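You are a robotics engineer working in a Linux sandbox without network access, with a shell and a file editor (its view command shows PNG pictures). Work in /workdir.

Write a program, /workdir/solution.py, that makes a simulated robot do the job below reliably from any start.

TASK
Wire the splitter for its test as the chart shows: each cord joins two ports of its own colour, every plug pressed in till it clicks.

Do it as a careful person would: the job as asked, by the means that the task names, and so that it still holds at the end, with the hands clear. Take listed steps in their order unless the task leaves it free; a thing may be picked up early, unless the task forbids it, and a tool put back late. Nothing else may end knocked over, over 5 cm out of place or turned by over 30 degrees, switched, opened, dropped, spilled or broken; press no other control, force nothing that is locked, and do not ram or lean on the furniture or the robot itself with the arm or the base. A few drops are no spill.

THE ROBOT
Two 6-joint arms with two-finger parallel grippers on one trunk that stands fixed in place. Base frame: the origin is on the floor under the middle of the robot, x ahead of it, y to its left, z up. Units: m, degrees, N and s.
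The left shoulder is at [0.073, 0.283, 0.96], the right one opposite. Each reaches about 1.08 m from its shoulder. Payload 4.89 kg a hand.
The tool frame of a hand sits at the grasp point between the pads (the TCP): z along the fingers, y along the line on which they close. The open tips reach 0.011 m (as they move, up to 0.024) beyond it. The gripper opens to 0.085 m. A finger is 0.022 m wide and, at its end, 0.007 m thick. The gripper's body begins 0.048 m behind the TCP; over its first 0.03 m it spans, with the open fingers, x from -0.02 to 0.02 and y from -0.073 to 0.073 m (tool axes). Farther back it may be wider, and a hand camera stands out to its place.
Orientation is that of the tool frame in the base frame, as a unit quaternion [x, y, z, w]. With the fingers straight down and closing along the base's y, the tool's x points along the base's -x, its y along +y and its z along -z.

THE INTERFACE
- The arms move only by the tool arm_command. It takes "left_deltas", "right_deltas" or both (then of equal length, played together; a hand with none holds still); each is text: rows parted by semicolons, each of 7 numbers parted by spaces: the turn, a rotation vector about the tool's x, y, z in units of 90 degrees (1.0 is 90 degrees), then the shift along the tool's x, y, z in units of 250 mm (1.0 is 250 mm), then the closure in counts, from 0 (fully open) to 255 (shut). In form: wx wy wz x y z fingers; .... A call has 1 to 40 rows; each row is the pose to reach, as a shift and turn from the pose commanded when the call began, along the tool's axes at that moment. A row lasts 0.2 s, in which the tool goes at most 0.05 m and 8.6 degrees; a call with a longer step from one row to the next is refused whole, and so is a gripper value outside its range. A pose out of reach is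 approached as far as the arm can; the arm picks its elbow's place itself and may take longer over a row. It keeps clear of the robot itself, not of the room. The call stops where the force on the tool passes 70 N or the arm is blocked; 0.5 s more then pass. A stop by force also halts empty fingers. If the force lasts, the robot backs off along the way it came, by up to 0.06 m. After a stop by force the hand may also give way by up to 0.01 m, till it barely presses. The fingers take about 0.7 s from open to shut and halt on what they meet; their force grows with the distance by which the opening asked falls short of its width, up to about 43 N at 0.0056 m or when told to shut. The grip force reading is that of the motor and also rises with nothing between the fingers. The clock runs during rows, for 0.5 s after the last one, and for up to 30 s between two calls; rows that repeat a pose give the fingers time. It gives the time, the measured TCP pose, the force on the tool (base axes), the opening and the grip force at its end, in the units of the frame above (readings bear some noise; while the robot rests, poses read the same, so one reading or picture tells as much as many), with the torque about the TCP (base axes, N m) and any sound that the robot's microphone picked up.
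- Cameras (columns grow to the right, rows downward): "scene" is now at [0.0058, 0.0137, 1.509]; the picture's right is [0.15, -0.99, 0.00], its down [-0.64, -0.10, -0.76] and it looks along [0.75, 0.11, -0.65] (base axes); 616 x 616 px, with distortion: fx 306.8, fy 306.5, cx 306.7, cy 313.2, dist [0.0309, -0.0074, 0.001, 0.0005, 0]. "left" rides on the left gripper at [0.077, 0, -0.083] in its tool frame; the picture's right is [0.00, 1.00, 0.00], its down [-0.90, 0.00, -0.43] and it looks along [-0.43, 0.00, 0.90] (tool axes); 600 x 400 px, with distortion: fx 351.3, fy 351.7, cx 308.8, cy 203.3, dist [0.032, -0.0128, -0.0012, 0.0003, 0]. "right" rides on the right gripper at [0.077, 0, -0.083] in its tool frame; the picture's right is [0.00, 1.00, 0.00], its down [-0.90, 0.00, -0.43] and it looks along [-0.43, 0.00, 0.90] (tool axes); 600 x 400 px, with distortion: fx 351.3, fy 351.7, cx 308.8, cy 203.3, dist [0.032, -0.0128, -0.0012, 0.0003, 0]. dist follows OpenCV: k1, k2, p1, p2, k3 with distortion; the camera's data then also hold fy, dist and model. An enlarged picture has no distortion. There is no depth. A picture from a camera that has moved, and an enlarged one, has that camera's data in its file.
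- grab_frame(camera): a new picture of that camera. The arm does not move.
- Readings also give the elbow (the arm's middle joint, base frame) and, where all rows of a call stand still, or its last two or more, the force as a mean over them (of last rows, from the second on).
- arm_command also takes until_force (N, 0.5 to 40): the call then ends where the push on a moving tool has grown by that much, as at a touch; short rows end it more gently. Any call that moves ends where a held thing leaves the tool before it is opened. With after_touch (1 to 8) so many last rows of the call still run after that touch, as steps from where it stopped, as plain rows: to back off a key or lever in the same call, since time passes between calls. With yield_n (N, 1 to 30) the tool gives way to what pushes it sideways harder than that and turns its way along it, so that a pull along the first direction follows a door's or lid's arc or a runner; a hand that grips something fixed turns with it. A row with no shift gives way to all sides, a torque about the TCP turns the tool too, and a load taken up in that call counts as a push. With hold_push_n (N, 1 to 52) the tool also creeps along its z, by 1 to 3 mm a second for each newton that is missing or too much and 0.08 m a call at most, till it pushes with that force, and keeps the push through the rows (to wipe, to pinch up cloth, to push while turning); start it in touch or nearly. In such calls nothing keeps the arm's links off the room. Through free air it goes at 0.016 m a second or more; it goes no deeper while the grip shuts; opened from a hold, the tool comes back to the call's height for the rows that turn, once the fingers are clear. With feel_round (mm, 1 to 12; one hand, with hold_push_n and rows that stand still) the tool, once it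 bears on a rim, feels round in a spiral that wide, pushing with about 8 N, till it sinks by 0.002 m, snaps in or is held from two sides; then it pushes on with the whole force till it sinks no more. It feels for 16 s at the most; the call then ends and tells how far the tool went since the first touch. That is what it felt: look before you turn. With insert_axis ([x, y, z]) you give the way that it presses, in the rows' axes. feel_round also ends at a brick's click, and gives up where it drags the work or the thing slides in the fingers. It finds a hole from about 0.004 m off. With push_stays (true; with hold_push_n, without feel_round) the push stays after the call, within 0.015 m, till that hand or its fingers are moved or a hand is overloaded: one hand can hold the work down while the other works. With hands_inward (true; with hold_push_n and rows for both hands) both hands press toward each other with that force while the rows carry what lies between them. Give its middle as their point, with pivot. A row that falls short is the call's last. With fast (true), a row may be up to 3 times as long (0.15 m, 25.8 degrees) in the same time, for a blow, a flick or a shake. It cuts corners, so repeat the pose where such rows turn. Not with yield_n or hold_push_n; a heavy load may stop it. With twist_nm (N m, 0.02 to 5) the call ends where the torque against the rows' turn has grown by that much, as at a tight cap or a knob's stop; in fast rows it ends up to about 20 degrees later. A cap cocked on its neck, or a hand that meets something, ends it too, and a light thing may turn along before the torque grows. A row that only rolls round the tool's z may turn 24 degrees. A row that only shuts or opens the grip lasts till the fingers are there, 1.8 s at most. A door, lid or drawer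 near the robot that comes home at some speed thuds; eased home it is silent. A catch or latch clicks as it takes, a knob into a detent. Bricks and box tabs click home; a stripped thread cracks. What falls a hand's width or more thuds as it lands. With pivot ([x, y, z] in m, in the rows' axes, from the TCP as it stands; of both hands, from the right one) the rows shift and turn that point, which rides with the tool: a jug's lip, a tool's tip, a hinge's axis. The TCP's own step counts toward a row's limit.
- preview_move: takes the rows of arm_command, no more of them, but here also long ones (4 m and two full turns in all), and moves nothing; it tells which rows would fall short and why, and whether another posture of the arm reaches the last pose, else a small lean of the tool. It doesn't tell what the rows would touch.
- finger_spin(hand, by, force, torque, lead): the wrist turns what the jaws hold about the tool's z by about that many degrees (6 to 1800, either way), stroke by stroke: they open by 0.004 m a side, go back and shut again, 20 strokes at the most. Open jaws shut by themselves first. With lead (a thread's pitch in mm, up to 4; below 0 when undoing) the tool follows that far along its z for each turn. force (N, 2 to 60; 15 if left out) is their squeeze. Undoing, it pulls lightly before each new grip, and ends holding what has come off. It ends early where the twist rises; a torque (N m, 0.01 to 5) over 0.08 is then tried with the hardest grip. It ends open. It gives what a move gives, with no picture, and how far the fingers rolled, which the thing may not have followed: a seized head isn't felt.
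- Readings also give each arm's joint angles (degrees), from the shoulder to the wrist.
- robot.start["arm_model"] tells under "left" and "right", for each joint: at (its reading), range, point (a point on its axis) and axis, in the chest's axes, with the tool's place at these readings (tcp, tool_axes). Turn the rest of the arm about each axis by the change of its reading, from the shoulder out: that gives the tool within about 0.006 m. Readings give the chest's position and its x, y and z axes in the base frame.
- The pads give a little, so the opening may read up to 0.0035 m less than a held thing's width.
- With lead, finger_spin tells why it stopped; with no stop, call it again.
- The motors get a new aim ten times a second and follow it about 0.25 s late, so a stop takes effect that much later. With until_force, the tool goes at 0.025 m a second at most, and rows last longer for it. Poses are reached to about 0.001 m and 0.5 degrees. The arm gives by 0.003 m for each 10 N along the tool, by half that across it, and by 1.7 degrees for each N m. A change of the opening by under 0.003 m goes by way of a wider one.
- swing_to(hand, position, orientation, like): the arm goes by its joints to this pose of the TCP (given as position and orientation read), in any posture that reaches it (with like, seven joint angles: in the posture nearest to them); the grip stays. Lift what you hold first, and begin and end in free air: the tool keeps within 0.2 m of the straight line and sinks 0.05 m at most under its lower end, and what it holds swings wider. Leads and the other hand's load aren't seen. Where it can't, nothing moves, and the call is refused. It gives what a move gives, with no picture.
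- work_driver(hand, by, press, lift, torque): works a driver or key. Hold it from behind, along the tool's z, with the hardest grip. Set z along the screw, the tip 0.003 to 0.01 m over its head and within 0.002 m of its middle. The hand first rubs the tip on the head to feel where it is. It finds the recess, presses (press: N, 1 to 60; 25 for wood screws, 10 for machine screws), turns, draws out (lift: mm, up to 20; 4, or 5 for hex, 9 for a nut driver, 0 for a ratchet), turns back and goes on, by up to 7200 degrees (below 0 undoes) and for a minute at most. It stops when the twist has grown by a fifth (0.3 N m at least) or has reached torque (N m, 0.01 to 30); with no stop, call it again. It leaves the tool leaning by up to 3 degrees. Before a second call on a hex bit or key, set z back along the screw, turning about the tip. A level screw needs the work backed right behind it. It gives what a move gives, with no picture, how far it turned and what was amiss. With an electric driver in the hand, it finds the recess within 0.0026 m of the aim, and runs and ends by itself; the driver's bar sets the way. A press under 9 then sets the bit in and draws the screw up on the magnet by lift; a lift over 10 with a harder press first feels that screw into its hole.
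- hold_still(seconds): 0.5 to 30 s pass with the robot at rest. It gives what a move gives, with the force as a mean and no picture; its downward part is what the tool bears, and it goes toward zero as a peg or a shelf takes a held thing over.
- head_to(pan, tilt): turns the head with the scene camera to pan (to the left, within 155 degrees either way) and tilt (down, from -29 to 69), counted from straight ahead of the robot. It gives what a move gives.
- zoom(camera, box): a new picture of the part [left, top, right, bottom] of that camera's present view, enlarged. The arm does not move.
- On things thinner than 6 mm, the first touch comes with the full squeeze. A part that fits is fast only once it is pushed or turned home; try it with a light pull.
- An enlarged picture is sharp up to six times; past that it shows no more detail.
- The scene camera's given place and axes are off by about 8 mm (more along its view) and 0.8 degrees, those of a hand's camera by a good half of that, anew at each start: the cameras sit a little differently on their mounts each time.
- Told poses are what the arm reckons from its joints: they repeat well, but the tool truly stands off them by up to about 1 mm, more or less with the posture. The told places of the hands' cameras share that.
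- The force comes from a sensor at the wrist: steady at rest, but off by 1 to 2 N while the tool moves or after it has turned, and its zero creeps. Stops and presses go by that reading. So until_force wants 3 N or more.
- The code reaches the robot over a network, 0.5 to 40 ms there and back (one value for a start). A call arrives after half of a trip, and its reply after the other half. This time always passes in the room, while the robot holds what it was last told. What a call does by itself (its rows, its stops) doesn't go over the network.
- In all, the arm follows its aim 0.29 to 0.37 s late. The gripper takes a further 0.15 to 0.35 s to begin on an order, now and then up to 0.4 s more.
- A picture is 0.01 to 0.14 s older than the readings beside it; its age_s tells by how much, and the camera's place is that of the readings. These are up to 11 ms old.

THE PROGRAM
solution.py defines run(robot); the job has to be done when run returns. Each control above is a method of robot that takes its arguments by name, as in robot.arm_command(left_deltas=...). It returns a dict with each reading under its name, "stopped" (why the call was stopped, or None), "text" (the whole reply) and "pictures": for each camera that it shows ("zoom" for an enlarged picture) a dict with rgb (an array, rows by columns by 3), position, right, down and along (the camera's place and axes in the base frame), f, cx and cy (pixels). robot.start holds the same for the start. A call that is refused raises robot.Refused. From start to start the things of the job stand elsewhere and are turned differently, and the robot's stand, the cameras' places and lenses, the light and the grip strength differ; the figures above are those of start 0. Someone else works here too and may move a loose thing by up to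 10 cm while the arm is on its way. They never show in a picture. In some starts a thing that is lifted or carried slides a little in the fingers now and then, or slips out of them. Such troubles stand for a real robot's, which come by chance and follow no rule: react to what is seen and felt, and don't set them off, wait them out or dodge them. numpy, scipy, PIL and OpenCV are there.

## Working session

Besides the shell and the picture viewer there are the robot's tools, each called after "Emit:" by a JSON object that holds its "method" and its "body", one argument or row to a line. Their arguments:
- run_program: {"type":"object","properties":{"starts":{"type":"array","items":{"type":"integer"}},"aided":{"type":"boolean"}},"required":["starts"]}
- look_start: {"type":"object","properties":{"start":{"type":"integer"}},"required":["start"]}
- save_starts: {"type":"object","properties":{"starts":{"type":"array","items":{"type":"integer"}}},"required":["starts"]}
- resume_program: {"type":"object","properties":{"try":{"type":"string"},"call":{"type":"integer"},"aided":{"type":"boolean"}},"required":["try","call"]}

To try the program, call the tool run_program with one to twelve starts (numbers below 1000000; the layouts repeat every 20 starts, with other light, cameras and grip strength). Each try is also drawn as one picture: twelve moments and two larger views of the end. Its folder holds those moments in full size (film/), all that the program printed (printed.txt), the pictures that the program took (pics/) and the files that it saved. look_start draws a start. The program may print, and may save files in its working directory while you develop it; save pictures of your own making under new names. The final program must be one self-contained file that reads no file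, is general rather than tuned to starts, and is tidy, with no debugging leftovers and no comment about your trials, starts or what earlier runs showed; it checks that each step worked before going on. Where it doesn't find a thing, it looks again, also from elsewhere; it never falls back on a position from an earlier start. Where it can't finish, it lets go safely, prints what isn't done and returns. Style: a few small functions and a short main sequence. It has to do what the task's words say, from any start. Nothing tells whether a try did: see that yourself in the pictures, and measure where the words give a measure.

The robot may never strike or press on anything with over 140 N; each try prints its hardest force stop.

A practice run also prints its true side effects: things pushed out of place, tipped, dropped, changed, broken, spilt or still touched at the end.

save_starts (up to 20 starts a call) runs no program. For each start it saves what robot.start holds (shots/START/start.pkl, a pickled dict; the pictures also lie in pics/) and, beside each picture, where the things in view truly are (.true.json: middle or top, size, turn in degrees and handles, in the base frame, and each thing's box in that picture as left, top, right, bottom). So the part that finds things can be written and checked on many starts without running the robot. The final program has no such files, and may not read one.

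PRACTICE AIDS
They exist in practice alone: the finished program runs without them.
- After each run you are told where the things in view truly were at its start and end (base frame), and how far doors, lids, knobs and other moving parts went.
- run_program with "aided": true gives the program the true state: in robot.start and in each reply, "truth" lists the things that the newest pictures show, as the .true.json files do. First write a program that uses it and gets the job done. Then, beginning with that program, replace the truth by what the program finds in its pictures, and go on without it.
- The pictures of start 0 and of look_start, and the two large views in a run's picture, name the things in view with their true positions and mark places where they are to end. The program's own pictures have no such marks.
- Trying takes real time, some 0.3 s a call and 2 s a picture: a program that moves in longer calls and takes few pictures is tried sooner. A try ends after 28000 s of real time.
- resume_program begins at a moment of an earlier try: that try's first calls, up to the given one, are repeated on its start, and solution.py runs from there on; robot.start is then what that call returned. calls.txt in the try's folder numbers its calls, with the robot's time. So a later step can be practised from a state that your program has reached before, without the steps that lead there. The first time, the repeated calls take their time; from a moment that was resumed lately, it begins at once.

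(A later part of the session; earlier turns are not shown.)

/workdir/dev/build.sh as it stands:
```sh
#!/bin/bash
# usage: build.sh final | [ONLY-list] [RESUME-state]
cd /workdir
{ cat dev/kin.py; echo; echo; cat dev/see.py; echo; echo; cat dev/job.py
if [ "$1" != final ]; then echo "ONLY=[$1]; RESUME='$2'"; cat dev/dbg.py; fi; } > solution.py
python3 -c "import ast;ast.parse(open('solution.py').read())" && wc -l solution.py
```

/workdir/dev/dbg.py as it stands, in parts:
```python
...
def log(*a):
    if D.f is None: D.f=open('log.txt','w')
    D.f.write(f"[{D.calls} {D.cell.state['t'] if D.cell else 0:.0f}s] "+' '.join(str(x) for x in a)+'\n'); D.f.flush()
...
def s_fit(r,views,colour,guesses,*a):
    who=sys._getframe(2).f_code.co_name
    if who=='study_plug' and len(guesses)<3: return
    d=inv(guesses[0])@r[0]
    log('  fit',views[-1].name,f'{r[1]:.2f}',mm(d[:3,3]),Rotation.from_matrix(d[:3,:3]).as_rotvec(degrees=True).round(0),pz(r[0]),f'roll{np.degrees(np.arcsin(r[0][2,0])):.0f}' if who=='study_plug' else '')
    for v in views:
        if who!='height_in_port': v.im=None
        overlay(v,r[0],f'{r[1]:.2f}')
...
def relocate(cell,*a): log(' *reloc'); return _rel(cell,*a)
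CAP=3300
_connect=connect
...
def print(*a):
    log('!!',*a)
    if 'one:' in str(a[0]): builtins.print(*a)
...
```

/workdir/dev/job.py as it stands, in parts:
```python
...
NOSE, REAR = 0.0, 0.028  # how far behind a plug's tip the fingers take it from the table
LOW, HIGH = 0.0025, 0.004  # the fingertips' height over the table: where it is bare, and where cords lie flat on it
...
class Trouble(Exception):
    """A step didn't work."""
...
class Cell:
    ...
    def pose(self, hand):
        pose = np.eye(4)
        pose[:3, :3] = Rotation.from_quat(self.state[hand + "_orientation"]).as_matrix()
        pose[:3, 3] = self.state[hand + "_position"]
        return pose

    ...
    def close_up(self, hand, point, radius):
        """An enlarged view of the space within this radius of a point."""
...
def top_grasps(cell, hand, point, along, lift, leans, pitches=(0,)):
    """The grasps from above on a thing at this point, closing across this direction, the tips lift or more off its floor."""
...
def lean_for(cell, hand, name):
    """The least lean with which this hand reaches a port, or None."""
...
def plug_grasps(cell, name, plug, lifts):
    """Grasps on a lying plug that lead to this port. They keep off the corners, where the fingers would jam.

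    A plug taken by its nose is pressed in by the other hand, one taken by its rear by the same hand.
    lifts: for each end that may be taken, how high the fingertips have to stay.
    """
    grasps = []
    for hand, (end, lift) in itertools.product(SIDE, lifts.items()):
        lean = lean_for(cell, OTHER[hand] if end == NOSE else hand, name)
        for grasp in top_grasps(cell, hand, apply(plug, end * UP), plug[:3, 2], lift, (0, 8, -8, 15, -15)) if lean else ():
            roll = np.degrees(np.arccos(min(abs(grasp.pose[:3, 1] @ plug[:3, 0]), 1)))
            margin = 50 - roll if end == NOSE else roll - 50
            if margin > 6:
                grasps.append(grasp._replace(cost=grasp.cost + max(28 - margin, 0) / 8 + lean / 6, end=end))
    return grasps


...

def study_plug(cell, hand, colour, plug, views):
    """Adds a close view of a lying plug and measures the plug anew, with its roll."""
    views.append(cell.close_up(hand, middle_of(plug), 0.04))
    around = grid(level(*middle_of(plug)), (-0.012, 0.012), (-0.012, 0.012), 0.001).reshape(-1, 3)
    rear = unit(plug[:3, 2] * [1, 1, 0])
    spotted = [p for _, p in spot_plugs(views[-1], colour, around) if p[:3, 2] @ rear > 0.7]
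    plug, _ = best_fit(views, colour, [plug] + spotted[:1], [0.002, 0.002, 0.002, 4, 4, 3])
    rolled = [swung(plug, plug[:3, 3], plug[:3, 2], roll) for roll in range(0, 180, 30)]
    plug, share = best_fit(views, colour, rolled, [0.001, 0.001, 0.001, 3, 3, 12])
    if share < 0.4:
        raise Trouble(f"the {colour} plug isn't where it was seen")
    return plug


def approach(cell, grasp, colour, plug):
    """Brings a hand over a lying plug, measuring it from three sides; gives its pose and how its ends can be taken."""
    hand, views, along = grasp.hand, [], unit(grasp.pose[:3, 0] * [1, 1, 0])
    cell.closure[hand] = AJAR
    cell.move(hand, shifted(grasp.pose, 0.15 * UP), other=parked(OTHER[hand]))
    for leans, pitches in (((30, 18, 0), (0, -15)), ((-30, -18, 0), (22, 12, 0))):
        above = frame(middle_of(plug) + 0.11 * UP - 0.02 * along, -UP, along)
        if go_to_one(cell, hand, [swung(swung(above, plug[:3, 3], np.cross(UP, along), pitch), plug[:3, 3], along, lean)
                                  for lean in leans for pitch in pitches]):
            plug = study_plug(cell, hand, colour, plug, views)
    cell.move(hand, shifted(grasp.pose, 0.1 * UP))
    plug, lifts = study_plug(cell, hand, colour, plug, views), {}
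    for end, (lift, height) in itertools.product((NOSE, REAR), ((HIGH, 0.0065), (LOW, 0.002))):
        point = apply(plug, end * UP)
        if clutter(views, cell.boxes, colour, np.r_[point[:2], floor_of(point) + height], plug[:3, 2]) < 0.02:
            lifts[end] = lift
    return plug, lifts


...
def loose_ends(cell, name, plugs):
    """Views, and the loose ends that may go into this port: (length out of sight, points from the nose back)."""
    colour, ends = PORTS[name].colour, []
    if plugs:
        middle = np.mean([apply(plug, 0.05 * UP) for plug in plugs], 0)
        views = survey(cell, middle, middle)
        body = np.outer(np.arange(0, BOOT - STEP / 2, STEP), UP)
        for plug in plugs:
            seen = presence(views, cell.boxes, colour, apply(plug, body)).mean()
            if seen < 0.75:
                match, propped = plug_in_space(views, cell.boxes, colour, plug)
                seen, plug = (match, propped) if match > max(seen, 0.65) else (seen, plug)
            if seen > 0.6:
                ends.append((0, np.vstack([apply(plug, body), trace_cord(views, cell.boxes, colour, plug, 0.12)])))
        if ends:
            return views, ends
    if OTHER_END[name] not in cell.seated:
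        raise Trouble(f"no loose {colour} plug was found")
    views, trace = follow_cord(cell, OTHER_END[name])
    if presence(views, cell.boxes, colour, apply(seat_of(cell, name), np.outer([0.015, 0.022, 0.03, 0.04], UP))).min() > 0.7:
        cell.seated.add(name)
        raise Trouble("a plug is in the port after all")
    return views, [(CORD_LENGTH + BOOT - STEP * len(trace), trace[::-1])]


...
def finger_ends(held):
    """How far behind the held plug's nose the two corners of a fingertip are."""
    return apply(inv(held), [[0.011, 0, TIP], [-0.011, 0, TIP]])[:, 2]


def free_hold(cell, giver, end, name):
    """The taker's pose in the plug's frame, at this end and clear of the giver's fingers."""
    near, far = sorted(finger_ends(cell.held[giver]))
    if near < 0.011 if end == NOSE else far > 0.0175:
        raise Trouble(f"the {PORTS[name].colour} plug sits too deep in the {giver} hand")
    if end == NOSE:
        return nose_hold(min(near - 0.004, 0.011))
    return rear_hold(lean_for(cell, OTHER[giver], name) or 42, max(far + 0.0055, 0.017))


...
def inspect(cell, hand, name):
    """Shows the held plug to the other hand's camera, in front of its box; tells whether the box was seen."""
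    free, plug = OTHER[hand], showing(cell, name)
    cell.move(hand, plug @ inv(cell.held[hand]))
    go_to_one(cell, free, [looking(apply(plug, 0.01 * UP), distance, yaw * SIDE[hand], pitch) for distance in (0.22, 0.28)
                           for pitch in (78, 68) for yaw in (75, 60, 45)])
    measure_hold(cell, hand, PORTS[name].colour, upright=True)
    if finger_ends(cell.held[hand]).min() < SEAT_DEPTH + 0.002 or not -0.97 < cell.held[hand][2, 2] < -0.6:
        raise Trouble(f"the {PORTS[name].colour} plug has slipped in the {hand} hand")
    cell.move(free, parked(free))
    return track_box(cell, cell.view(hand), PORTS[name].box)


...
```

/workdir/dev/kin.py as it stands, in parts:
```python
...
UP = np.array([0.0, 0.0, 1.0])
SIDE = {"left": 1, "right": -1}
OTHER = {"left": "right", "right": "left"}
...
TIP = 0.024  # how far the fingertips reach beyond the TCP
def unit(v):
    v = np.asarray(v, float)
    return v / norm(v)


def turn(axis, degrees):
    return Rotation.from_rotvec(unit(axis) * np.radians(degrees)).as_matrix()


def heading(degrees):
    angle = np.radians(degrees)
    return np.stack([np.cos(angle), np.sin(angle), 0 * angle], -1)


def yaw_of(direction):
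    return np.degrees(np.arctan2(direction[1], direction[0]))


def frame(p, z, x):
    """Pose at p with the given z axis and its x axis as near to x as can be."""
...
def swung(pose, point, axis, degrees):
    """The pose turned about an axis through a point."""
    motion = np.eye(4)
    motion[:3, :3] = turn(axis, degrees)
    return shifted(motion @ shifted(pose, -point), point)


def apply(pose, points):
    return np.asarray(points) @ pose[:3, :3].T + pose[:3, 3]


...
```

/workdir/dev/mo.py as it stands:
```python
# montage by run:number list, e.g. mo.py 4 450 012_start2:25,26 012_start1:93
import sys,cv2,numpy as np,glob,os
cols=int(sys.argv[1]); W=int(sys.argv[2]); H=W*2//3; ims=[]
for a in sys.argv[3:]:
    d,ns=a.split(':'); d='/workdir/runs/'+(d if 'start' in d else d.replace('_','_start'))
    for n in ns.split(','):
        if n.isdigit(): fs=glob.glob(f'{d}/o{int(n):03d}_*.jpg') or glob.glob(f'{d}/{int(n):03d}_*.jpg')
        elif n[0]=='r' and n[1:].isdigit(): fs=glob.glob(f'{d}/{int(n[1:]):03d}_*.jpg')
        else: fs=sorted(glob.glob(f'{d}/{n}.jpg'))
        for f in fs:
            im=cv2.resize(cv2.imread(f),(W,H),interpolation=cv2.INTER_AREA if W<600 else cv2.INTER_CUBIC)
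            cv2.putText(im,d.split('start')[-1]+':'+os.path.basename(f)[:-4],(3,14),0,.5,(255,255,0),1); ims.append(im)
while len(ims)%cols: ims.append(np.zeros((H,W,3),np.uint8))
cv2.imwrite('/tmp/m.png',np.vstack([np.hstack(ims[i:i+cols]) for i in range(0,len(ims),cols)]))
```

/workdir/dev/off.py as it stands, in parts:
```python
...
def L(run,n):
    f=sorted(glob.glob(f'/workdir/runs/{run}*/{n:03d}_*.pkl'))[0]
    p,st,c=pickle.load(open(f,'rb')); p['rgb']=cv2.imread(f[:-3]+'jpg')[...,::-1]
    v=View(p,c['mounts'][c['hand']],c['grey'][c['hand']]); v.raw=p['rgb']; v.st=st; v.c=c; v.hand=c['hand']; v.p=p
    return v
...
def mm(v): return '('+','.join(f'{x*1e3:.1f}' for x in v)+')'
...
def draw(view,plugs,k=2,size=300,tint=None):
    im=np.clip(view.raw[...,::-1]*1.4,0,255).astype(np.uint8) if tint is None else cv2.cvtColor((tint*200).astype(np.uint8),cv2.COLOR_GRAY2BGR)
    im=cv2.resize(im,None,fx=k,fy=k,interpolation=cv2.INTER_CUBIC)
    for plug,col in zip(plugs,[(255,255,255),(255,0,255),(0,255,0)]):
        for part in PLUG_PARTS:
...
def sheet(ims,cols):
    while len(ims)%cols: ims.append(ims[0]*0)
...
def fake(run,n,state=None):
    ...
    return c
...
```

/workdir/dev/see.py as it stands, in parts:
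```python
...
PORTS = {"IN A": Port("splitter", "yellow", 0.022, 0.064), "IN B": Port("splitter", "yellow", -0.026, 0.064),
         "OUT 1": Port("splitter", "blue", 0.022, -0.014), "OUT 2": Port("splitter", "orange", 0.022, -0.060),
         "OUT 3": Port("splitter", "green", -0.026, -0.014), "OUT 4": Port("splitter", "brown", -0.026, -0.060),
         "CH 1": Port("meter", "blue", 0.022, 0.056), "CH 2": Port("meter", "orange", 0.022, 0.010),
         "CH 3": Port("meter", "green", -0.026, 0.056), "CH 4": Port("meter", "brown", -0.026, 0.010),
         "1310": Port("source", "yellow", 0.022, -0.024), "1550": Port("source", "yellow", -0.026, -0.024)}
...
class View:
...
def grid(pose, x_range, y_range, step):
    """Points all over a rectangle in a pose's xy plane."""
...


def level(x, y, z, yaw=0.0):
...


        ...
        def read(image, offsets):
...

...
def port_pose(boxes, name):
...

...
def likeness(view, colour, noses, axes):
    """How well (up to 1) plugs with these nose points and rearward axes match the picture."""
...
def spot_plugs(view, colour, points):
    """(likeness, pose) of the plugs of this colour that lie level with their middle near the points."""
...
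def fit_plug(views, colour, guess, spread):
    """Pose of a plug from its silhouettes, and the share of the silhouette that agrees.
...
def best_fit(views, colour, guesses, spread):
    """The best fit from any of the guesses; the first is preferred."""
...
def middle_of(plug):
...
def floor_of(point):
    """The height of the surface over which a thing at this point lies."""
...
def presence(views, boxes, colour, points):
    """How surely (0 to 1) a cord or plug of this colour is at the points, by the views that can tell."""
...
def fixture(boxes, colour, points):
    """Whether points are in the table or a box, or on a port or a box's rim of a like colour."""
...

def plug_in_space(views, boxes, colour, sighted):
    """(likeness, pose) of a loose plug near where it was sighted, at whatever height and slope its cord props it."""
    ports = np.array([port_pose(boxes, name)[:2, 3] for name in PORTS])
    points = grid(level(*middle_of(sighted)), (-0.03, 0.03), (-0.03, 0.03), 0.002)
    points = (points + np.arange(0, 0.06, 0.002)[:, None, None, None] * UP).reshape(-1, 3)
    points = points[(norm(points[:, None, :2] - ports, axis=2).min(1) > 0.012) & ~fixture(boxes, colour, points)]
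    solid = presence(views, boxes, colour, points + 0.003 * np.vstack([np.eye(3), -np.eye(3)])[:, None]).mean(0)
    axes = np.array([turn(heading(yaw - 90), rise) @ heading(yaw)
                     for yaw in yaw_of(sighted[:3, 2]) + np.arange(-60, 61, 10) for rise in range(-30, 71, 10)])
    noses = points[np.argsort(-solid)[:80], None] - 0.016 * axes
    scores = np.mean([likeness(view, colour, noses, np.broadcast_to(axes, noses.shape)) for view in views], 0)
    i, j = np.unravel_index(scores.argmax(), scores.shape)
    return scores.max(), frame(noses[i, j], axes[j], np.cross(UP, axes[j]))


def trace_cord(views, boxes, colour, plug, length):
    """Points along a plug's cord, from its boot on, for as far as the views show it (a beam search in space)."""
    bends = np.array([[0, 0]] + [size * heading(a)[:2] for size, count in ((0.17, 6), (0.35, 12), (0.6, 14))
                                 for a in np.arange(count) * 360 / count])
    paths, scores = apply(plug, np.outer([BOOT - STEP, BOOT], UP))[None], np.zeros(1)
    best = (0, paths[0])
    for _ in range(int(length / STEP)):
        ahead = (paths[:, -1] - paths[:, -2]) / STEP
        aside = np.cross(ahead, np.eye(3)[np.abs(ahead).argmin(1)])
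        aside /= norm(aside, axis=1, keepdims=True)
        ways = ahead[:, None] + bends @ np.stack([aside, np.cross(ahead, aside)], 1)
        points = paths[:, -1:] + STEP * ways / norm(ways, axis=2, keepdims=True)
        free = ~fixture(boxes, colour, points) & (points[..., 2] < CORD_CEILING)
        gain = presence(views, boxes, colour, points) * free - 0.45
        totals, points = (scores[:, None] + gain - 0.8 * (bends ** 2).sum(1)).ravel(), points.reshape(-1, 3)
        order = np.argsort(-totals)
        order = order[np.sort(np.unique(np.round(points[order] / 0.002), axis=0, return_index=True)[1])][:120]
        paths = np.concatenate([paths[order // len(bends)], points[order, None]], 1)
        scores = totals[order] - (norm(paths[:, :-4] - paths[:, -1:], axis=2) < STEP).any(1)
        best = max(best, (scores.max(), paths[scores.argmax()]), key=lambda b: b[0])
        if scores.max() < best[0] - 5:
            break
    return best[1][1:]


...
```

```bash
cd /workdir && cut -c1-170 runs/027_start90/log.txt | head -90; ls runs/027_start90 | grep -v pkl | grep -v '^o' | tr '\n' ' ' | cut -c1-2500
```

```text
[918 1622s] ===== IN B real 2027
[921 1624s]  plugs 1 ['(745.2,-55.4,745.0)24']
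[921 1624s]  ours ['(745.2,-55.4,745.0)']
[921 1624s]  grasp right 0 4.85 (728.7,-62.7,766.5) z[ 0.  0. -1.]
[924 1631s]   fit 002_INB_study_plug_r 0.68 (0.3,-0.0,0.1) [ -2.  -0. 116.] (728.8,-60.4,745.6) z[ 0.99 -0.14  0.01] roll62
[926 1634s]   fit 003_INB_study_plug_r 0.38 (-0.1,0.0,0.0) [ 0.  0. -1.] (729.2,-60.6,744.7) z[ 0.99 -0.14  0.04] roll63
[926 1634s] !! IN B: the yellow plug isn't where it was seen
[927 1639s] ===== IN B real 2042
[930 1641s]  plugs 5 ['(746.7,-55.4,745.0)24']
[930 1641s]  ours ['(746.7,-55.4,745.0)']
[930 1641s]  grasp None
[930 1641s]  *reloc
[953 1674s]  survey 006 015
[953 1674s]   trace 125 (802.9,28.1,799.9)
[956 1689s]  *w8.5
[962 1699s]  laid (670.0,-110.5) ('IN B', 0)
[962 1699s] ===== IN B real 2118
[965 1702s]  plugs 18 ['(719.8,-104.7,745.0)-18']
[965 1702s]  ours ['(719.8,-104.7,745.0)']
[965 1702s]  grasp left 0 4.85 (702.7,-99.2,766.5) z[ 0.  0. -1.]
[968 1710s]   fit 019_INB_study_plug_l 0.56 (0.1,0.1,0.1) [  0.  -0. 115.] (703.2,-98.8,745.5) z[ 0.97 -0.23 -0.08] roll64
[970 1713s]   fit 020_INB_study_plug_l 0.36 (-0.0,-0.3,0.2) [-1.  0. -5.] (703.4,-97.5,747.3) z[ 0.96 -0.26 -0.13] roll68
[970 1713s] !! IN B: the yellow plug isn't where it was seen
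[971 1720s] ===== IN B real 2135
[974 1723s]  plugs 22 ['(718.3,-104.7,745.0)-18']
[974 1723s]  ours ['(718.3,-104.7,745.0)']
[974 1723s]  grasp None
[974 1723s]  *reloc
[997 1755s]  survey 023 032
[997 1755s]   trace 125 (786.5,-30.4,765.1)
[1000 1770s]  *w8.5
[1006 1781s]  laid (711.0,-150.0) ('IN B', 0)
[1006 1781s] ===== IN B real 2211
[1009 1784s]  plugs 35 ['(749.8,-130.2,745.0)-18']
[1009 1784s]  ours ['(749.8,-130.2,745.0)']
[1009 1784s]  grasp left 0 4.85 (732.7,-124.7,766.5) z[ 0.  0. -1.]
[1012 1790s]   fit 036_INB_study_plug_l 0.52 (0.1,0.0,0.1) [-0.  0.  1.] (731.1,-129.1,745.7) z[ 0.99  0.13 -0.01] roll2
[1014 1794s]   fit 037_INB_study_plug_l 0.33 (0.4,0.1,0.3) [-0. -0. 11.] (731.3,-128.2,746.4) z[ 0.99  0.12 -0.  ] roll13
[1014 1794s] !! IN B: the yellow plug isn't where it was seen
[1015 1800s] ===== IN B real 2231
[1018 1803s]  plugs 39 ['(751.3,-131.7,745.0)-18']
[1018 1803s]  ours ['(751.3,-131.7,745.0)']
[1018 1803s]  grasp None
[1018 1803s]  *reloc
[1039 1831s]  survey 040 048
[1039 1831s]   trace 125 (784.7,-37.4,764.0)
[1042 1845s]  *w8.5
[1046 1850s]    cmd ['right_deltas'] stopped in row 6 (right hand): the force on the tool changed by as much as was asked; the commanded pose now lies on the row's lin   
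[1048 1856s]  laid (674.8,-74.8) ('IN B', 0.007000000000000003)
[1048 1856s] ===== IN B real 2301
[1051 1859s]  plugs 51 ['(675.7,-72.6,745.0)36']
[1051 1859s]  ours ['(675.7,-72.6,745.0)']
[1051 1859s]  grasp right 0 4.85 (661.2,-83.2,766.5) z[ 0.  0. -1.]
[1054 1866s]   fit 052_INB_study_plug_r 0.54 (0.1,-0.1,0.1) [-0.  0.  3.] (664.0,-79.3,745.5) z[ 0.77  0.64 -0.04] roll3
[1056 1869s]   fit 053_INB_study_plug_r 0.42 (0.4,-0.1,-0.2) [-0. -0. 11.] (663.2,-78.9,746.8) z[ 0.74  0.67 -0.06] roll15
[1058 1872s]   fit 054_INB_study_plug_r 0.34 (-0.1,-0.1,0.1) [-1.  1.  3.] (663.2,-78.9,746.7) z[0.72 0.69 0.  ] roll19
[1058 1872s] !! IN B: the yellow plug isn't where it was seen
[1062 1881s]   fit 055_INB_height_in_port_r 0.61 (0.5,-0.8,1.0) [0. 0. 0.] (915.0,-189.1,794.3) z[ 0.   -0.01  1.  ] 
[1062 1881s]   fit 055_INB_height_in_port_r 0.64 (0.1,-0.9,-2.3) [1. 0. 0.] (914.6,-189.2,795.0) z[ 0.   -0.01  1.  ] 
[1062 1881s]   fit 055_INB_height_in_port_r 0.41 (0.4,-1.0,-0.5) [ 0. -0.  0.] (914.8,-189.3,800.8) z[-0. -0.  1.] 
[1062 1881s]  height 1.7 CH 2
[1065 1883s]   fit 056_INB_height_in_port_r 0.65 (0.0,0.6,1.2) [0. 0. 0.] (867.3,-180.2,794.5) z[ 0. -0.  1.] 
[1065 1883s]   fit 056_INB_height_in_port_r 0.56 (-0.3,0.3,-2.1) [-0. -0.  0.] (866.9,-180.4,795.2) z[-0.  0.  1.] 
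[1065 1883s]   fit 056_INB_height_in_port_r 0.31 (-0.2,0.3,-0.4) [ 0.  0. -0.] (867.1,-180.5,800.9) z[ 0.   -0.01  1.  ] 
[1065 1883s]  height 1.2 CH 4
[1068 1885s]   fit 057_INB_height_in_port_r 0.31 (0.3,-1.3,-1.0) [ 1.  0. -0.] (921.9,-144.2,792.3) z[ 0.   -0.01  1.  ] 
[1068 1885s]   fit 057_INB_height_in_port_r 0.55 (0.5,-1.4,-1.1) [1. 0. 0.] (922.1,-144.3,796.2) z[ 0.   -0.02  1.  ] 
[1068 1885s]   fit 057_INB_height_in_port_r 0.38 (0.7,-1.3,1.0) [ 0. -0. -0.] (922.3,-144.3,802.3) z[-0. -0.  1.] 
[1070 1888s]  *box meter 0.96 (3.1,-0.5) -3.2
[1071 1888s]   fit 059_INB_height_in_port_r 0.66 (0.0,0.3,-1.1) [-0.  0. -0.] (927.8,-145.4,792.2) z[0. 0. 1.] 
[1071 1888s]   fit 059_INB_height_in_port_r 0.56 (0.0,0.3,-1.3) [-0.  0. -0.] (927.8,-145.4,796.0) z[0. 0. 1.] 
[1071 1888s]   fit 059_INB_height_in_port_r 0.46 (0.3,0.6,0.6) [ 1. -0. -0.] (928.1,-145.2,801.9) z[-0.01 -0.01  1.  ] 
[1071 1888s]  height -1.1 CH 1
[1074 1891s]   fit 060_INB_height_in_port_r 0.46 (-0.5,0.7,-1.3) [-1. -0.  0.] (880.5,-134.7,792.0) z[-0.    0.01  1.  ] 
[1074 1891s]   fit 060_INB_height_in_port_r 0.28 (-0.4,0.8,-0.3) [ 0.  0. -0.] (880.5,-134.6,797.0) z[ 0. -0.  1.] 
[1074 1891s]   fit 060_INB_height_in_port_r 0.42 (-0.3,1.0,0.7) [1. 0. 0.] (880.7,-134.4,802.0) z[ 0.   -0.02  1.  ] 
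[1074 1891s]  height -1.3 CH 3
[1077 1893s]   fit 061_INB_height_in_port_r 0.64 (-0.1,0.1,-1.2) [ 0. -0.  0.] (917.4,-75.0,793.9) z[-0. -0.  1.] 
[1077 1893s]   fit 061_INB_height_in_port_r 0.54 (-0.1,0.1,-1.1) [0. 0. 0.] (917.4,-75.0,798.1) z[ 0. -0.  1.] 
[1077 1893s]   fit 061_INB_height_in_port_r 0.45 (0.2,-0.0,0.6) [1. 0. 0.] (917.7,-75.1,803.7) z[ 0.   -0.01  1.  ] 
[1077 1893s]  height -1.2 OUT 2
[1080 1896s]   fit 062_INB_height_in_port_r 0.62 (-0.3,0.1,-2.5) [-0. -0.  0.] (869.2,-74.8,792.7) z[-0.  0.  1.] 
[1080 1896s]   fit 062_INB_height_in_port_r 0.34 (-0.2,-0.0,-1.0) [ 0.  0. -0.] (869.3,-74.9,798.2) z[ 0.   -0.01  1.  ] 
[1080 1896s]   fit 062_INB_height_in_port_r 0.39 (-0.1,0.1,-0.3) [1. 0. 0.] (869.4,-74.7,802.9) z[ 0.01 -0.01  1.  ] 
[1080 1896s]  height -2.5 OUT 4
[1083 1898s]   fit 063_INB_height_in_port_r 0.39 (-0.3,0.2,-1.2) [-0. -0. -0.] (917.4,-28.9,794.0) z[-0.    0.01  1.  ] 
[1083 1898s]   fit 063_INB_height_in_port_r 0.31 (-0.2,0.4,-0.5) [ 0.  0. -0.] (917.5,-28.7,798.7) z[ 0.   -0.01  1.  ] 
[1083 1898s]   fit 063_INB_height_in_port_r 0.36 (-0.1,0.5,0.4) [ 1.  0. -0.] (917.6,-28.6,803.6) z[ 0.01 -0.02  1.  ] 
[1085 1900s]   box splitter 0.75 (0.0,0.0) -0.3
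[1086 1900s]   fit 065_INB_height_in_port_r 0.65 (-0.3,-0.2,-2.0) [ 0. -0. -0.] (917.3,-29.3,793.2) z[-0. -0.  1.] 
000_INB_f_l.jpg 001_INB_f_r.jpg 002_INB_study_plug_r.jpg 003_INB_study_plug_r.jpg 004_INB_f_l.jpg 005_INB_f_r.jpg 006_INB_f_l.jpg 007_INB_f_l.jpg 008_INB_f_l.jpg 009_INB_f_l.jpg 010_INB_f_l.jpg 011_INB_f_r.jpg 012_INB_f_r.jpg 013_INB_f_r.jpg 014_INB_f_r.jpg 015_INB_f_r.jpg 016_head.jpg 017_INB_f_l.jpg 018_INB_f_r.jpg 019_INB_study_plug_l.jpg 020_INB_study_plug_l.jpg 021_INB_f_l.jpg 022_INB_f_r.jpg 023_INB_f_l.jpg 024_INB_f_l.jpg 025_INB_f_l.jpg 026_INB_f_l.jpg 027_INB_f_l.jpg 028_INB_f_r.jpg 029_INB_f_r.jpg 030_INB_f_r.jpg 031_INB_f_r.jpg 032_INB_f_r.jpg 033_head.jpg 034_INB_f_l.jpg 035_INB_f_r.jpg 036_INB_study_plug_l.jpg 037_INB_study_plug_l.jpg 038_INB_f_l.jpg 039_INB_f_r.jpg 040_INB_f_l.jpg 041_INB_f_l.jpg 042_INB_f_l.jpg 043_INB_f_l.jpg 044_INB_f_r.jpg 045_INB_f_r.jpg 046_INB_f_r.jpg 047_INB_f_r.jpg 048_INB_f_r.jpg 049_head.jpg 050_INB_f_l.jpg 051_INB_f_r.jpg 052_INB_study_plug_r.jpg 053_INB_study_plug_r.jpg 054_INB_study_plug_r.jpg 055_INB_height_in_port_r.jpg 056_INB_height_in_port_r.jpg 057_INB_height_in_port_r.jpg 058_INB_f_r.jpg 059_INB_height_in_port_r.jpg 060_INB_height_in_port_r.jpg 061_INB_height_in_port_r.jpg 062_INB_height_in_port_r.jpg 063_INB_height_in_port_r.jpg 064_INB_f_r.jpg 065_INB_height_in_port_r.jpg 066_INB_height_in_port_r.jpg 067_INB_f_r.jpg 068_INB_height_in_port_r.jpg 069_INB_height_in_port_l.jpg 070_INB_height_in_port_l.jpg 071_INB_height_in_port_l.jpg calls.txt end.jpg film film.png log.txt pics printed.txt solution.py 
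```

```bash
cd /workdir && python3 dev/mo.py 3 520 027_90:17,20,27,34,37,44,50,53,54
```

```text
(no output)
```

View /tmp/m.png

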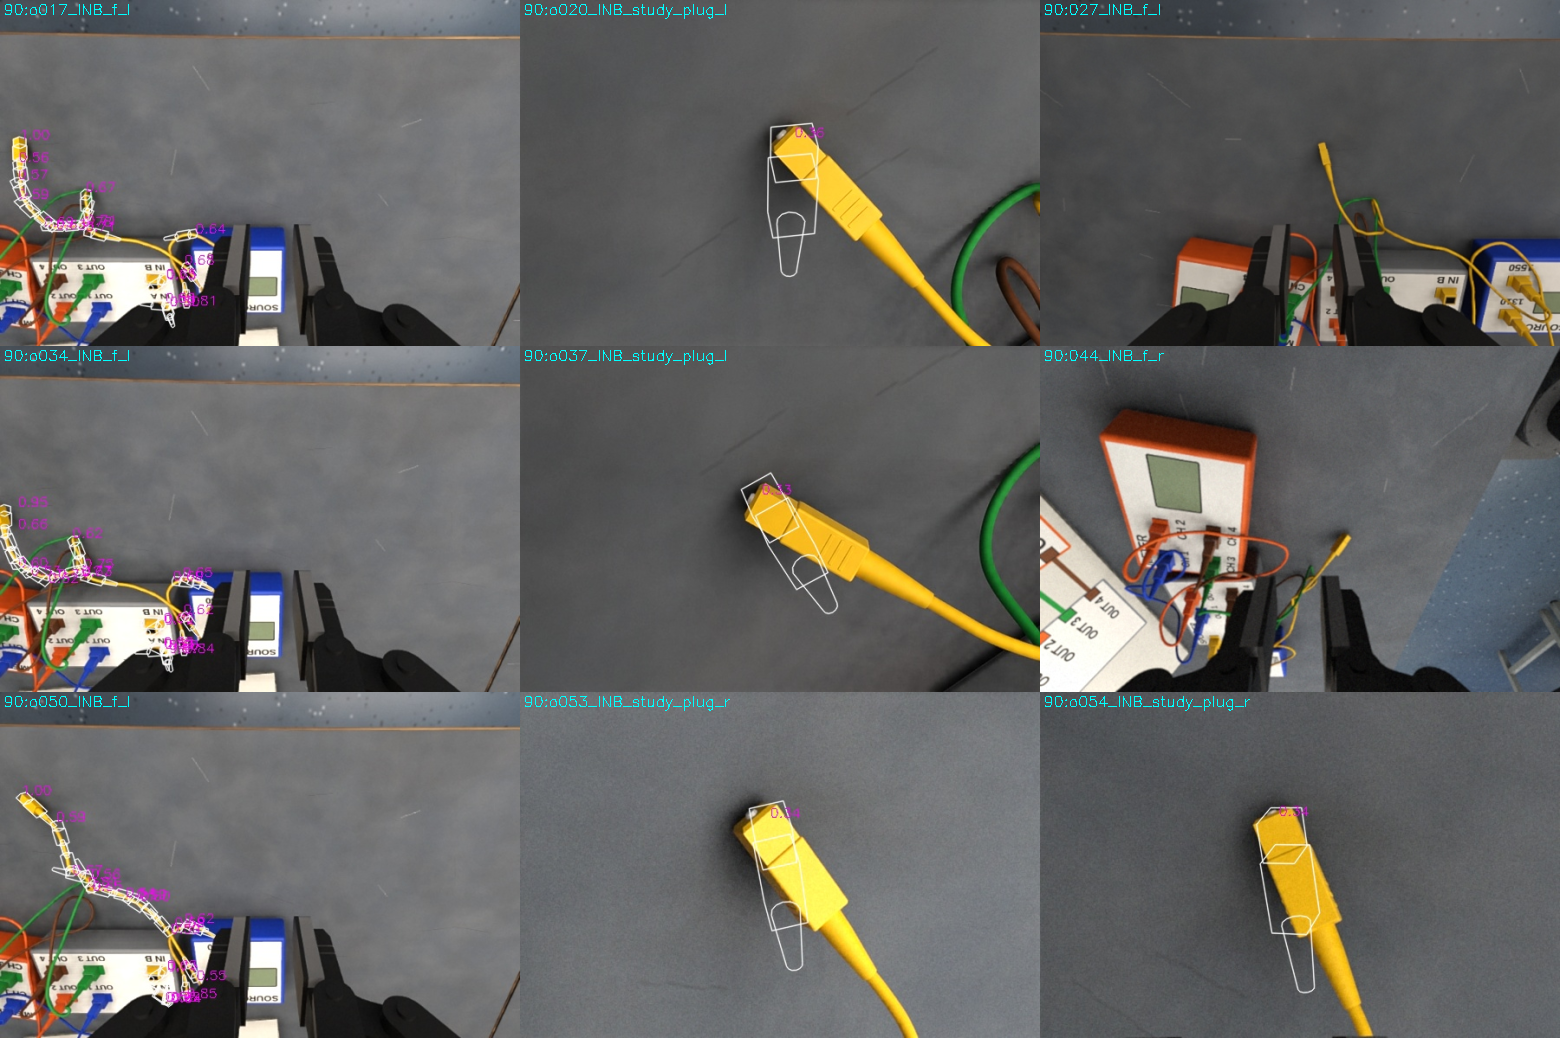

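```bash
cd /workdir
cat > /tmp/st.py <<'EOF'
import re,glob,numpy as np
sl=[];sh=[[],[],[]];dl=[]
for f in sorted(glob.glob('/workdir/runs/02[24]_*/log.txt')):
    k=0;last=None
    for l in open(f):
        if 'study_plug' in l and ' fit ' in l:
            s=float(l.split('study_plug_')[1].split()[1]); z=[float(x) for x in re.search(r"z\[(.*?)\]",l).group(1).split()]
            sh[min(k,2)].append(s); k+=1; last=(np.degrees(np.arcsin(z[2])),s,f.split('/')[-2],l.split()[3])
        else:
            if last: sl.append(last)
            k=0; last=None
        if ' hold ' in l:
            z=[float(x) for x in re.search(r"z\[(.*?)\]",l).group(1).split()]
            if abs(z[2])<.6: dl.append(-np.degrees(np.arcsin(z[2]))*(1 if l.rstrip().endswith(')') and max(map(float,l.rsplit('(',1)[1].strip(')\n').split(',')))<25 else -1))
print(len(sl),np.percentile([s[0] for s in sl],[0,1,5,50,90,95,99,100]).round(1)); print([ (round(a),b,c,d) for a,b,c,d in sl if a>12 or b<.5])
for s in sh: print(len(s),np.percentile(s,[0,1,5,10,25,50]))
print(len(dl),np.percentile(dl,[0,1,5,50,90,95,99,100]).round(1))
EOF
python3 /tmp/st.py
```

```text
329 [-9.8 -5.7 -2.3  0.6  2.3  3.4  6.7 10.4]
[(-1, 0.38, '022_start44', '018_1310_study_plug_r'), (2, 0.16, '022_start55', '198_1550_study_plug_r')]
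329 [0.16   0.6128 0.834  0.87   0.94   0.96  ]
327 [0.48   0.7626 0.82   0.84   0.89   0.96  ]
314 [0.7    0.7413 0.81   0.85   0.89   0.945 ]
371 [-22.3  -7.2  -2.3   0.    1.1   1.7   4.6   6.3]
```

```bash
cd /workdir && python3 - <<'EOF'
s=open('dev/see.py').read()
old=s[s.index('def plug_in_space'):s.index('def trace_cord')]
new='''def sloping_plug(views, colour, sighted, points, behind=0.0):
    """(likeness, pose) of a plug whose cord props it up, with its nose, or a point so far behind it, at one of these."""
    axes = np.array([turn(heading(yaw - 90), rise) @ heading(yaw)
                     for yaw in yaw_of(sighted[:3, 2]) + np.arange(-60, 61, 8) for rise in range(-24, 70, 8)])
    noses = points.reshape(-1, 1, 3) - behind * axes
    scores = np.mean([likeness(view, colour, noses, np.broadcast_to(axes, noses.shape)) for view in views], 0)
    i, j = np.unravel_index(scores.argmax(), scores.shape)
    return scores.max(), frame(noses[i, j], axes[j], np.cross(UP, axes[j]))


def solid_points(views, boxes, colour, around):
    """Points around and above this one, away from the ports, at which something of this colour is as thick as a plug."""
    ports = np.array([port_pose(boxes, name)[:2, 3] for name in PORTS])
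    points = grid(level(*around), (-0.03, 0.03), (-0.03, 0.03), 0.002)
    points = (points + np.arange(0, 0.06, 0.002)[:, None, None, None] * UP).reshape(-1, 3)
    points = points[(norm(points[:, None, :2] - ports, axis=2).min(1) > 0.012) & ~fixture(boxes, colour, points)]
    solid = presence(views, boxes, colour, points + 0.003 * np.vstack([np.eye(3), -np.eye(3)])[:, None]).mean(0)
    return points[np.argsort(-solid)[:80]]


'''
open('dev/see.py','w').write(s.replace(old,new))
j=open('dev/job.py').read()
def rep(old,new):
    global j
    assert j.count(old)==1,old
    j=j.replace(old,new)
rep('''                match, propped = plug_in_space(views, cell.boxes, colour, plug)
''','''                points = solid_points(views, cell.boxes, colour, middle_of(plug))
                match, propped = sloping_plug(views, colour, plug, points, 0.016)
''')
old=j[j.index('def study_plug'):j.index('def approach')]
rep(old,'''def fit_lying(views, colour, guesses):
    """The pose of a lying plug, with its roll, and the share of its silhouette that agrees."""
    plug, _ = best_fit(views, colour, guesses, [0.002, 0.002, 0.002, 4, 4, 3])
    rolled = [swung(plug, plug[:3, 3], plug[:3, 2], roll) for roll in range(0, 180, 30)]
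    return best_fit(views, colour, rolled, [0.001, 0.001, 0.001, 3, 3, 12])


def study_plug(cell, hand, colour, seen, views):
    """Adds a close view of a lying plug and measures the plug anew. Its cord may hold its rear up."""
    views.append(cell.close_up(hand, middle_of(seen), 0.04))
    around = grid(level(*middle_of(seen)), (-0.012, 0.012), (-0.012, 0.012), 0.001).reshape(-1, 3)
    spotted = [p for _, p in spot_plugs(views[-1], colour, around) if p[:3, 2] @ unit(seen[:3, 2] * [1, 1, 0]) > 0.7]
    plug, share = fit_lying(views, colour, [seen] + spotted[:1])
    if share < 0.75:
        noses = grid(level(*seen[:2, 3], floor_of(seen[:3, 3]) + 0.004), (-0.009, 0.009), (-0.009, 0.009), 0.0015)
        propped, better = fit_lying(views, colour, [sloping_plug(views, colour, seen, noses)[1]])
        plug, share = (propped, better) if better > share + 0.05 else (plug, share)
    if share < 0.4:
        raise Trouble(f"the {colour} plug isn't where it was seen")
    return plug


''')
rep('''    grasps = []
    for hand, (end, lift) in itertools.product(SIDE, lifts.items()):
        lean = lean_for(cell, OTHER[hand] if end == NOSE else hand, name)
        for grasp in top_grasps(cell, hand, apply(plug, end * UP), plug[:3, 2], lift, (0, 8, -8, 15, -15)) if lean else ():
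''','''    grasps, slope = [], np.degrees(np.arcsin(plug[2, 2]))
    for hand, (end, lift) in itertools.product(SIDE, lifts.items()):
        lean = lean_for(cell, OTHER[hand] if end == NOSE else hand, name)
        pitch = -slope * (slope > 14) * (0.6 if end == NOSE else 1)  # at the nose, the table leaves no room for more
        leans = (0, 8, -8, 15, -15) if lean else ()
        for grasp in top_grasps(cell, hand, apply(plug, end * UP), plug[:3, 2], lift, leans, (pitch,)):
''')
rep('''    """How far behind the held plug's nose the two corners of a fingertip are."""
    return apply(inv(held), [[0.011, 0, TIP], [-0.011, 0, TIP]])[:, 2]
''','''    """How far behind the held plug's nose the fingers begin and end."""
    along = apply(inv(held), [[side * x, 0, z] for side in (1, -1) for x, z in ((0.011, TIP), (0.009, TIP - 0.022))])[:, 2]
    return along.min(), along.max()
''')
rep("near, far = sorted(finger_ends(cell.held[giver]))","near, far = finger_ends(cell.held[giver])")
rep("finger_ends(cell.held[hand]).min() <","finger_ends(cell.held[hand])[0] <")
open('dev/job.py','w').write(j)
d=open('dev/dbg.py').read()
d=d.replace("    if who=='study_plug' and len(guesses)<3: return\n","    if who=='fit_lying': who='study_plug'\n    if who=='study_plug' and len(guesses)<3: return\n")
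open('dev/dbg.py','w').write(d)
EOF
cat > dev/t_prop.py <<'EOF'
exec(open('/workdir/dev/off.py').read())
ims=[]
for ns,(x,y,yaw),hand in (((2,3),(745.2,-55.4,24),'right'),((19,20),(719.8,-104.7,-18),'left'),((36,37),(749.8,-130.2,-18),'left'),((52,53,54),(675.7,-72.6,36),'right')):
    c=fake('027_start90',ns[0]); vs=[L('027_start90',n) for n in ns]; it=iter(vs); c.close_up=lambda *a:next(it)
    a=heading(float(yaw)); plug=frame(np.array([x,y,745])/1e3-.018*a,a,np.cross(UP,a)); views=[]
    for n in ns:
        t=time.time(); plug=study_plug(c,hand,'yellow',plug,views); print(n,mm(plug[:3,3]),f'slope {np.degrees(np.arcsin(plug[2,2])):.0f} yaw {yaw_of(plug[:3,2]):.0f}',round(fit_plug(views,'yellow',plug,np.array([.0003]*3+[1]*3))[1],2),round(time.time()-t,1))
    ims+=[draw(v,[plug],1,200) for v in vs]
    for g in sorted(plug_grasps(c,'IN B',plug,{NOSE:LOW,REAR:LOW}),key=lambda g:g.cost)[:3]:
        held=inv(g.pose)@plug; C=apply(inv(held),[[.011,0,TIP],[-.011,0,TIP]])
        print('   ',g.hand,g.end,g.lean,round(g.cost,2),'ends',mm(finger_ends(held)),'corners',mm(C[0]),mm(C[1]),'roll',round(np.degrees(np.arccos(abs(g.pose[:3,1]@plug[:3,0])))))
sheet(ims,9)
EOF
python3 dev/t_prop.py
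```

```text
2 (728.8,-60.5,744.8) slope 26 yaw 1 0.83 0.7
3 (730.6,-61.8,742.3) slope 45 yaw 13 0.82 0.6
    left 0.028 0 7.83 ends (14.2,36.2) corners (-2.8,-0.2,14.2) (-2.8,-0.2,36.2) roll 86
    right 0.028 0 7.83 ends (14.2,36.2) corners (-2.8,-0.2,14.2) (-2.8,-0.2,36.2) roll 86
    left 0.028 0 8.03 ends (14.2,36.2) corners (-2.8,-0.2,36.2) (-2.8,-0.2,14.2) roll 86
19 (703.2,-98.8,745.5) slope -5 yaw -13 0.56 0.7
20 (704.3,-98.8,744.9) slope 37 yaw 16 0.96 1.2
    left 0.0 0 6.33 ends (-10.8,14.2) corners (-0.1,2.6,-10.8) (0.2,-3.0,10.5) roll 3
    right 0.0 0 6.33 ends (-10.8,14.2) corners (-0.1,2.6,-10.8) (0.2,-3.0,10.5) roll 3
    left 0.0 0 6.53 ends (-10.8,14.2) corners (0.2,-3.0,10.5) (-0.1,2.6,-10.8) roll 3
36 (731.1,-129.1,745.7) slope -0 yaw 7 0.5 0.6
37 (733.8,-129.7,743.4) slope 39 yaw 38 0.99 1.3
    left 0.0 0 6.4 ends (-9.7,15.4) corners (-0.1,4.1,-9.7) (0.1,-1.8,11.5) roll 2
    right 0.0 0 6.4 ends (-9.7,15.4) corners (-0.1,4.1,-9.7) (0.1,-1.8,11.5) roll 2
    left 0.0 0 6.6 ends (-9.7,15.4) corners (0.1,-1.8,11.5) (-0.1,4.1,-9.7) roll 2
52 (664.0,-79.3,745.5) slope -2 yaw 40 0.54 0.7
53 (665.2,-79.5,743.8) slope 28 yaw 62 0.87 1.4
54 (664.9,-79.4,744.0) slope 28 yaw 62 0.89 0.8
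    left 0.028 0 6.7 ends (15.1,37.1) corners (-3.5,-0.1,15.1) (-3.5,-0.1,37.1) roll 89
    right 0.028 0 6.7 ends (15.1,37.1) corners (-3.5,-0.1,15.1) (-3.5,-0.1,37.1) roll 89
    left 0.028 0 6.9 ends (15.1,37.1) corners (-3.5,-0.1,37.1) (-3.5,-0.1,15.1) roll 89
```

View /tmp/m.png

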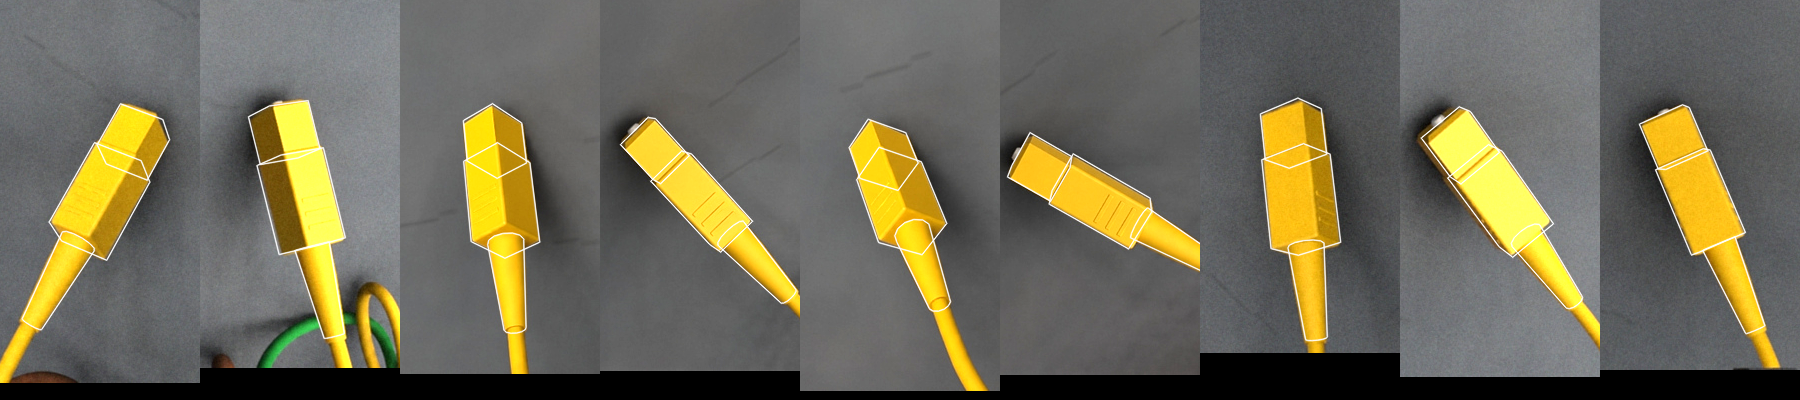

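```bash
cd /workdir && dev/build.sh "5" /workdir/runs/025_start90/state_918.pkl && sed -i 's/^CAP=3300/CAP=9000/' dev/dbg.py && dev/build.sh "5" /workdir/runs/025_start90/state_918.pkl
```

```text
1722 solution.py
1722 solution.py
```

Emit:
{"method": "resume_program", "body": {
  "try": "025_start90",
  "call": 918
}}

```text
start 90: the program ran to its end; ended at 1741 s after 83 calls; force stops 0; side effects: none; picture: runs/028_start90/film.png
truly, at the start (base frame, m): yellow test cord middle [0.62, 0.099, 0.742]; yellow test plug middle [0.616, -0.029, 0.745], turned 97.0 degrees; yellow test plug middle [0.651, -0.025, 0.745], turned 89.0 degrees; yellow test cord middle [0.76, 0.119, 0.743]; yellow test plug middle [0.695, 0.008, 0.745], turned 53.0 degrees; yellow test plug middle [0.729, -0.005, 0.745], turned 98.0 degrees; blue test cord middle [0.869, -0.279, 0.742]; blue test plug middle [0.778, -0.188, 0.745], turned 129.0 degrees; blue test plug middle [0.807, -0.167, 0.745], turned 125.0 degrees; orange test cord middle [0.607, -0.218, 0.742]; orange test plug middle [0.619, -0.09, 0.745], turned 29.0 degrees; orange test plug middle [0.654, -0.098, 0.745], turned 18.0 degrees; green test cord middle [0.756, -0.155, 0.742]; green test plug middle [0.772, -0.035, 0.745], turned 92.0 degrees; green test plug middle [0.808, -0.035, 0.745], turned 84.0 degrees; brown test cord middle [0.787, 0.163, 0.743]
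truly, at the end (base frame, m): yellow test cord middle [0.874, 0.105, 0.808]; yellow test plug middle [0.899, 0.13, 0.813], turned -89.0 degrees; yellow test plug middle [0.917, 0.049, 0.813], turned -90.0 degrees; yellow test cord middle [0.834, 0.06, 0.808]; yellow test plug middle [0.869, 0.049, 0.813], turned -90.0 degrees; yellow test plug middle [0.851, 0.129, 0.813], turned 91.0 degrees; blue test cord middle [0.953, -0.075, 0.796]; blue test plug middle [0.917, -0.029, 0.813], turned 90.0 degrees; blue test plug middle [0.927, -0.144, 0.813], turned -102.0 degrees; orange test cord middle [0.877, -0.141, 0.807]; orange test plug middle [0.917, -0.189, 0.813], turned -102.0 degrees; orange test plug middle [0.917, -0.075, 0.813], turned -90.0 degrees; green test cord middle [0.838, -0.044, 0.82]; green test plug middle [0.869, -0.029, 0.813], turned 90.0 degrees; green test plug middle [0.88, -0.134, 0.813], turned -102.0 degrees; brown test cord middle [0.836, -0.085, 0.8]
Done: all twelve plugs are seated.
```

```bash
cd /workdir && cut -c1-170 runs/028_start90/log.txt | grep -v height_in_port | head -50; cp runs/028_start90/end.jpg /tmp/e.jpg; python3 -c "
import cv2; im=cv2.imread('/tmp/e.jpg'); cv2.imwrite('/tmp/m.png',cv2.resize(im,(900,600)))"
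```

```text
[918 1622s] ===== IN B real 2
[921 1624s]  plugs 1 ['(745.2,-55.4,745.0)24']
[921 1624s]  ours ['(745.2,-55.4,745.0)']
[921 1624s]  grasp right 0 4.85 (728.7,-62.7,766.5) z[ 0.  0. -1.]
[924 1631s]   fit 002_INB_study_plug_r 0.69 (0.3,0.0,0.1) [ -2.  -0. 116.] (729.1,-60.3,745.8) z[ 0.99 -0.14  0.01] roll62
[924 1631s]   fit 002_INB_study_plug_r 0.82 (0.5,-0.2,0.8) [-2. -0. 91.] (729.2,-60.5,744.9) z[0.9  0.02 0.43] roll64
[926 1635s]   fit 003_INB_study_plug_r 0.85 (-0.1,0.0,0.1) [ 0.  1. -2.] (730.8,-61.8,742.3) z[0.69 0.16 0.7 ] roll45
[928 1638s]   fit 004_INB_study_plug_r 0.88 (0.4,-0.1,0.1) [-0. -1. 91.] (730.3,-61.9,742.7) z[0.69 0.17 0.7 ] roll2
[928 1638s]   lifts {0.0: 0.0025, 0.028: 0.0025}
[931 1646s]   shut 8.5
[932 1648s]  picked r 0 0.0085 (0.9,0.0,26.5) z[-0.95  0.   -0.31]
[933 1650s]  lifted (720.9,-60.3,1097.6)
[933 1650s]  plan giver (717.9,73.6,919.8) z[-0.28  0.62 -0.74] plug (710.0,89.4,900.0) z[0.75 0.43 0.5 ] x [ 0.66 -0.44 -0.61]
[937 1656s]   fit 006_INB_measure_hold_r 0.70 (0.6,-1.5,1.5) [ 1.  1. -1.] (712.5,88.4,901.0) z[0.76 0.41 0.5 ] 
[937 1656s]  hold right 0.0085 tool in plug (-0.4,-23.3,7.9) z[-0.01  0.94 -0.33] (-10.3,15.8)
[940 1661s]   shut 10.0
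[946 1673s]   fit 008_INB_measure_hold_r 0.66 (-0.5,0.2,-0.8) [-1.  0. -0.] (784.6,49.3,899.4) z[0.   0.01 1.  ] 
[946 1673s]  hold left 0.01 tool in plug (-7.4,-0.7,45.9) z[ 0.5   0.01 -0.86] (19.7,48.7)
[948 1677s]   box splitter 0.76 (3.0,-1.0) -0.0
[951 1681s]   mouth 010_INB_press_in_l (0.3,1.0,0.0)
[953 1684s]    cmd ['left_deltas'] stopped in row 3 (left hand): it sank and bears again, or is held from two sides; the commanded pose is now the measured one HEARD snap
[953 1688s]   push (0.0,0.3,3.1) (-0.3,-0.3,-11.2)
[955 1691s]   shut 10.0
[956 1691s]    cmd ['left_deltas'] stopped in row 11 (left hand): the force on the tool changed by as much as was asked; the commanded pose now lies on the row's lin   
[956 1694s]   press (0.3,-0.2,-0.2) [0.5, 0.1, 0.4]
[960 1699s]  height -1.3 IN B
[963 1704s]  height 1.7 CH 2
[966 1706s]  height 1.0 CH 4
[971 1711s]  *box meter 0.97 (3.1,-0.5) -3.0
[972 1711s]  height -1.0 CH 1
[975 1715s]  height -0.8 CH 3
[978 1717s]  height -1.9 OUT 2
[981 1719s]  height -2.4 OUT 4
[984 1721s]  height -1.3 OUT 1
[987 1724s]  height -2.6 OUT 3
[990 1730s]  height -0.9 IN A
[993 1732s]  height -1.0 IN B
[996 1734s]  height -1.4 1550
[999 1738s]  height -1.0 1310
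[999 1738s] !! only some rows
[1000 1741s] !! Done: all twelve plugs are seated.
[1000 1741s] real 233
```

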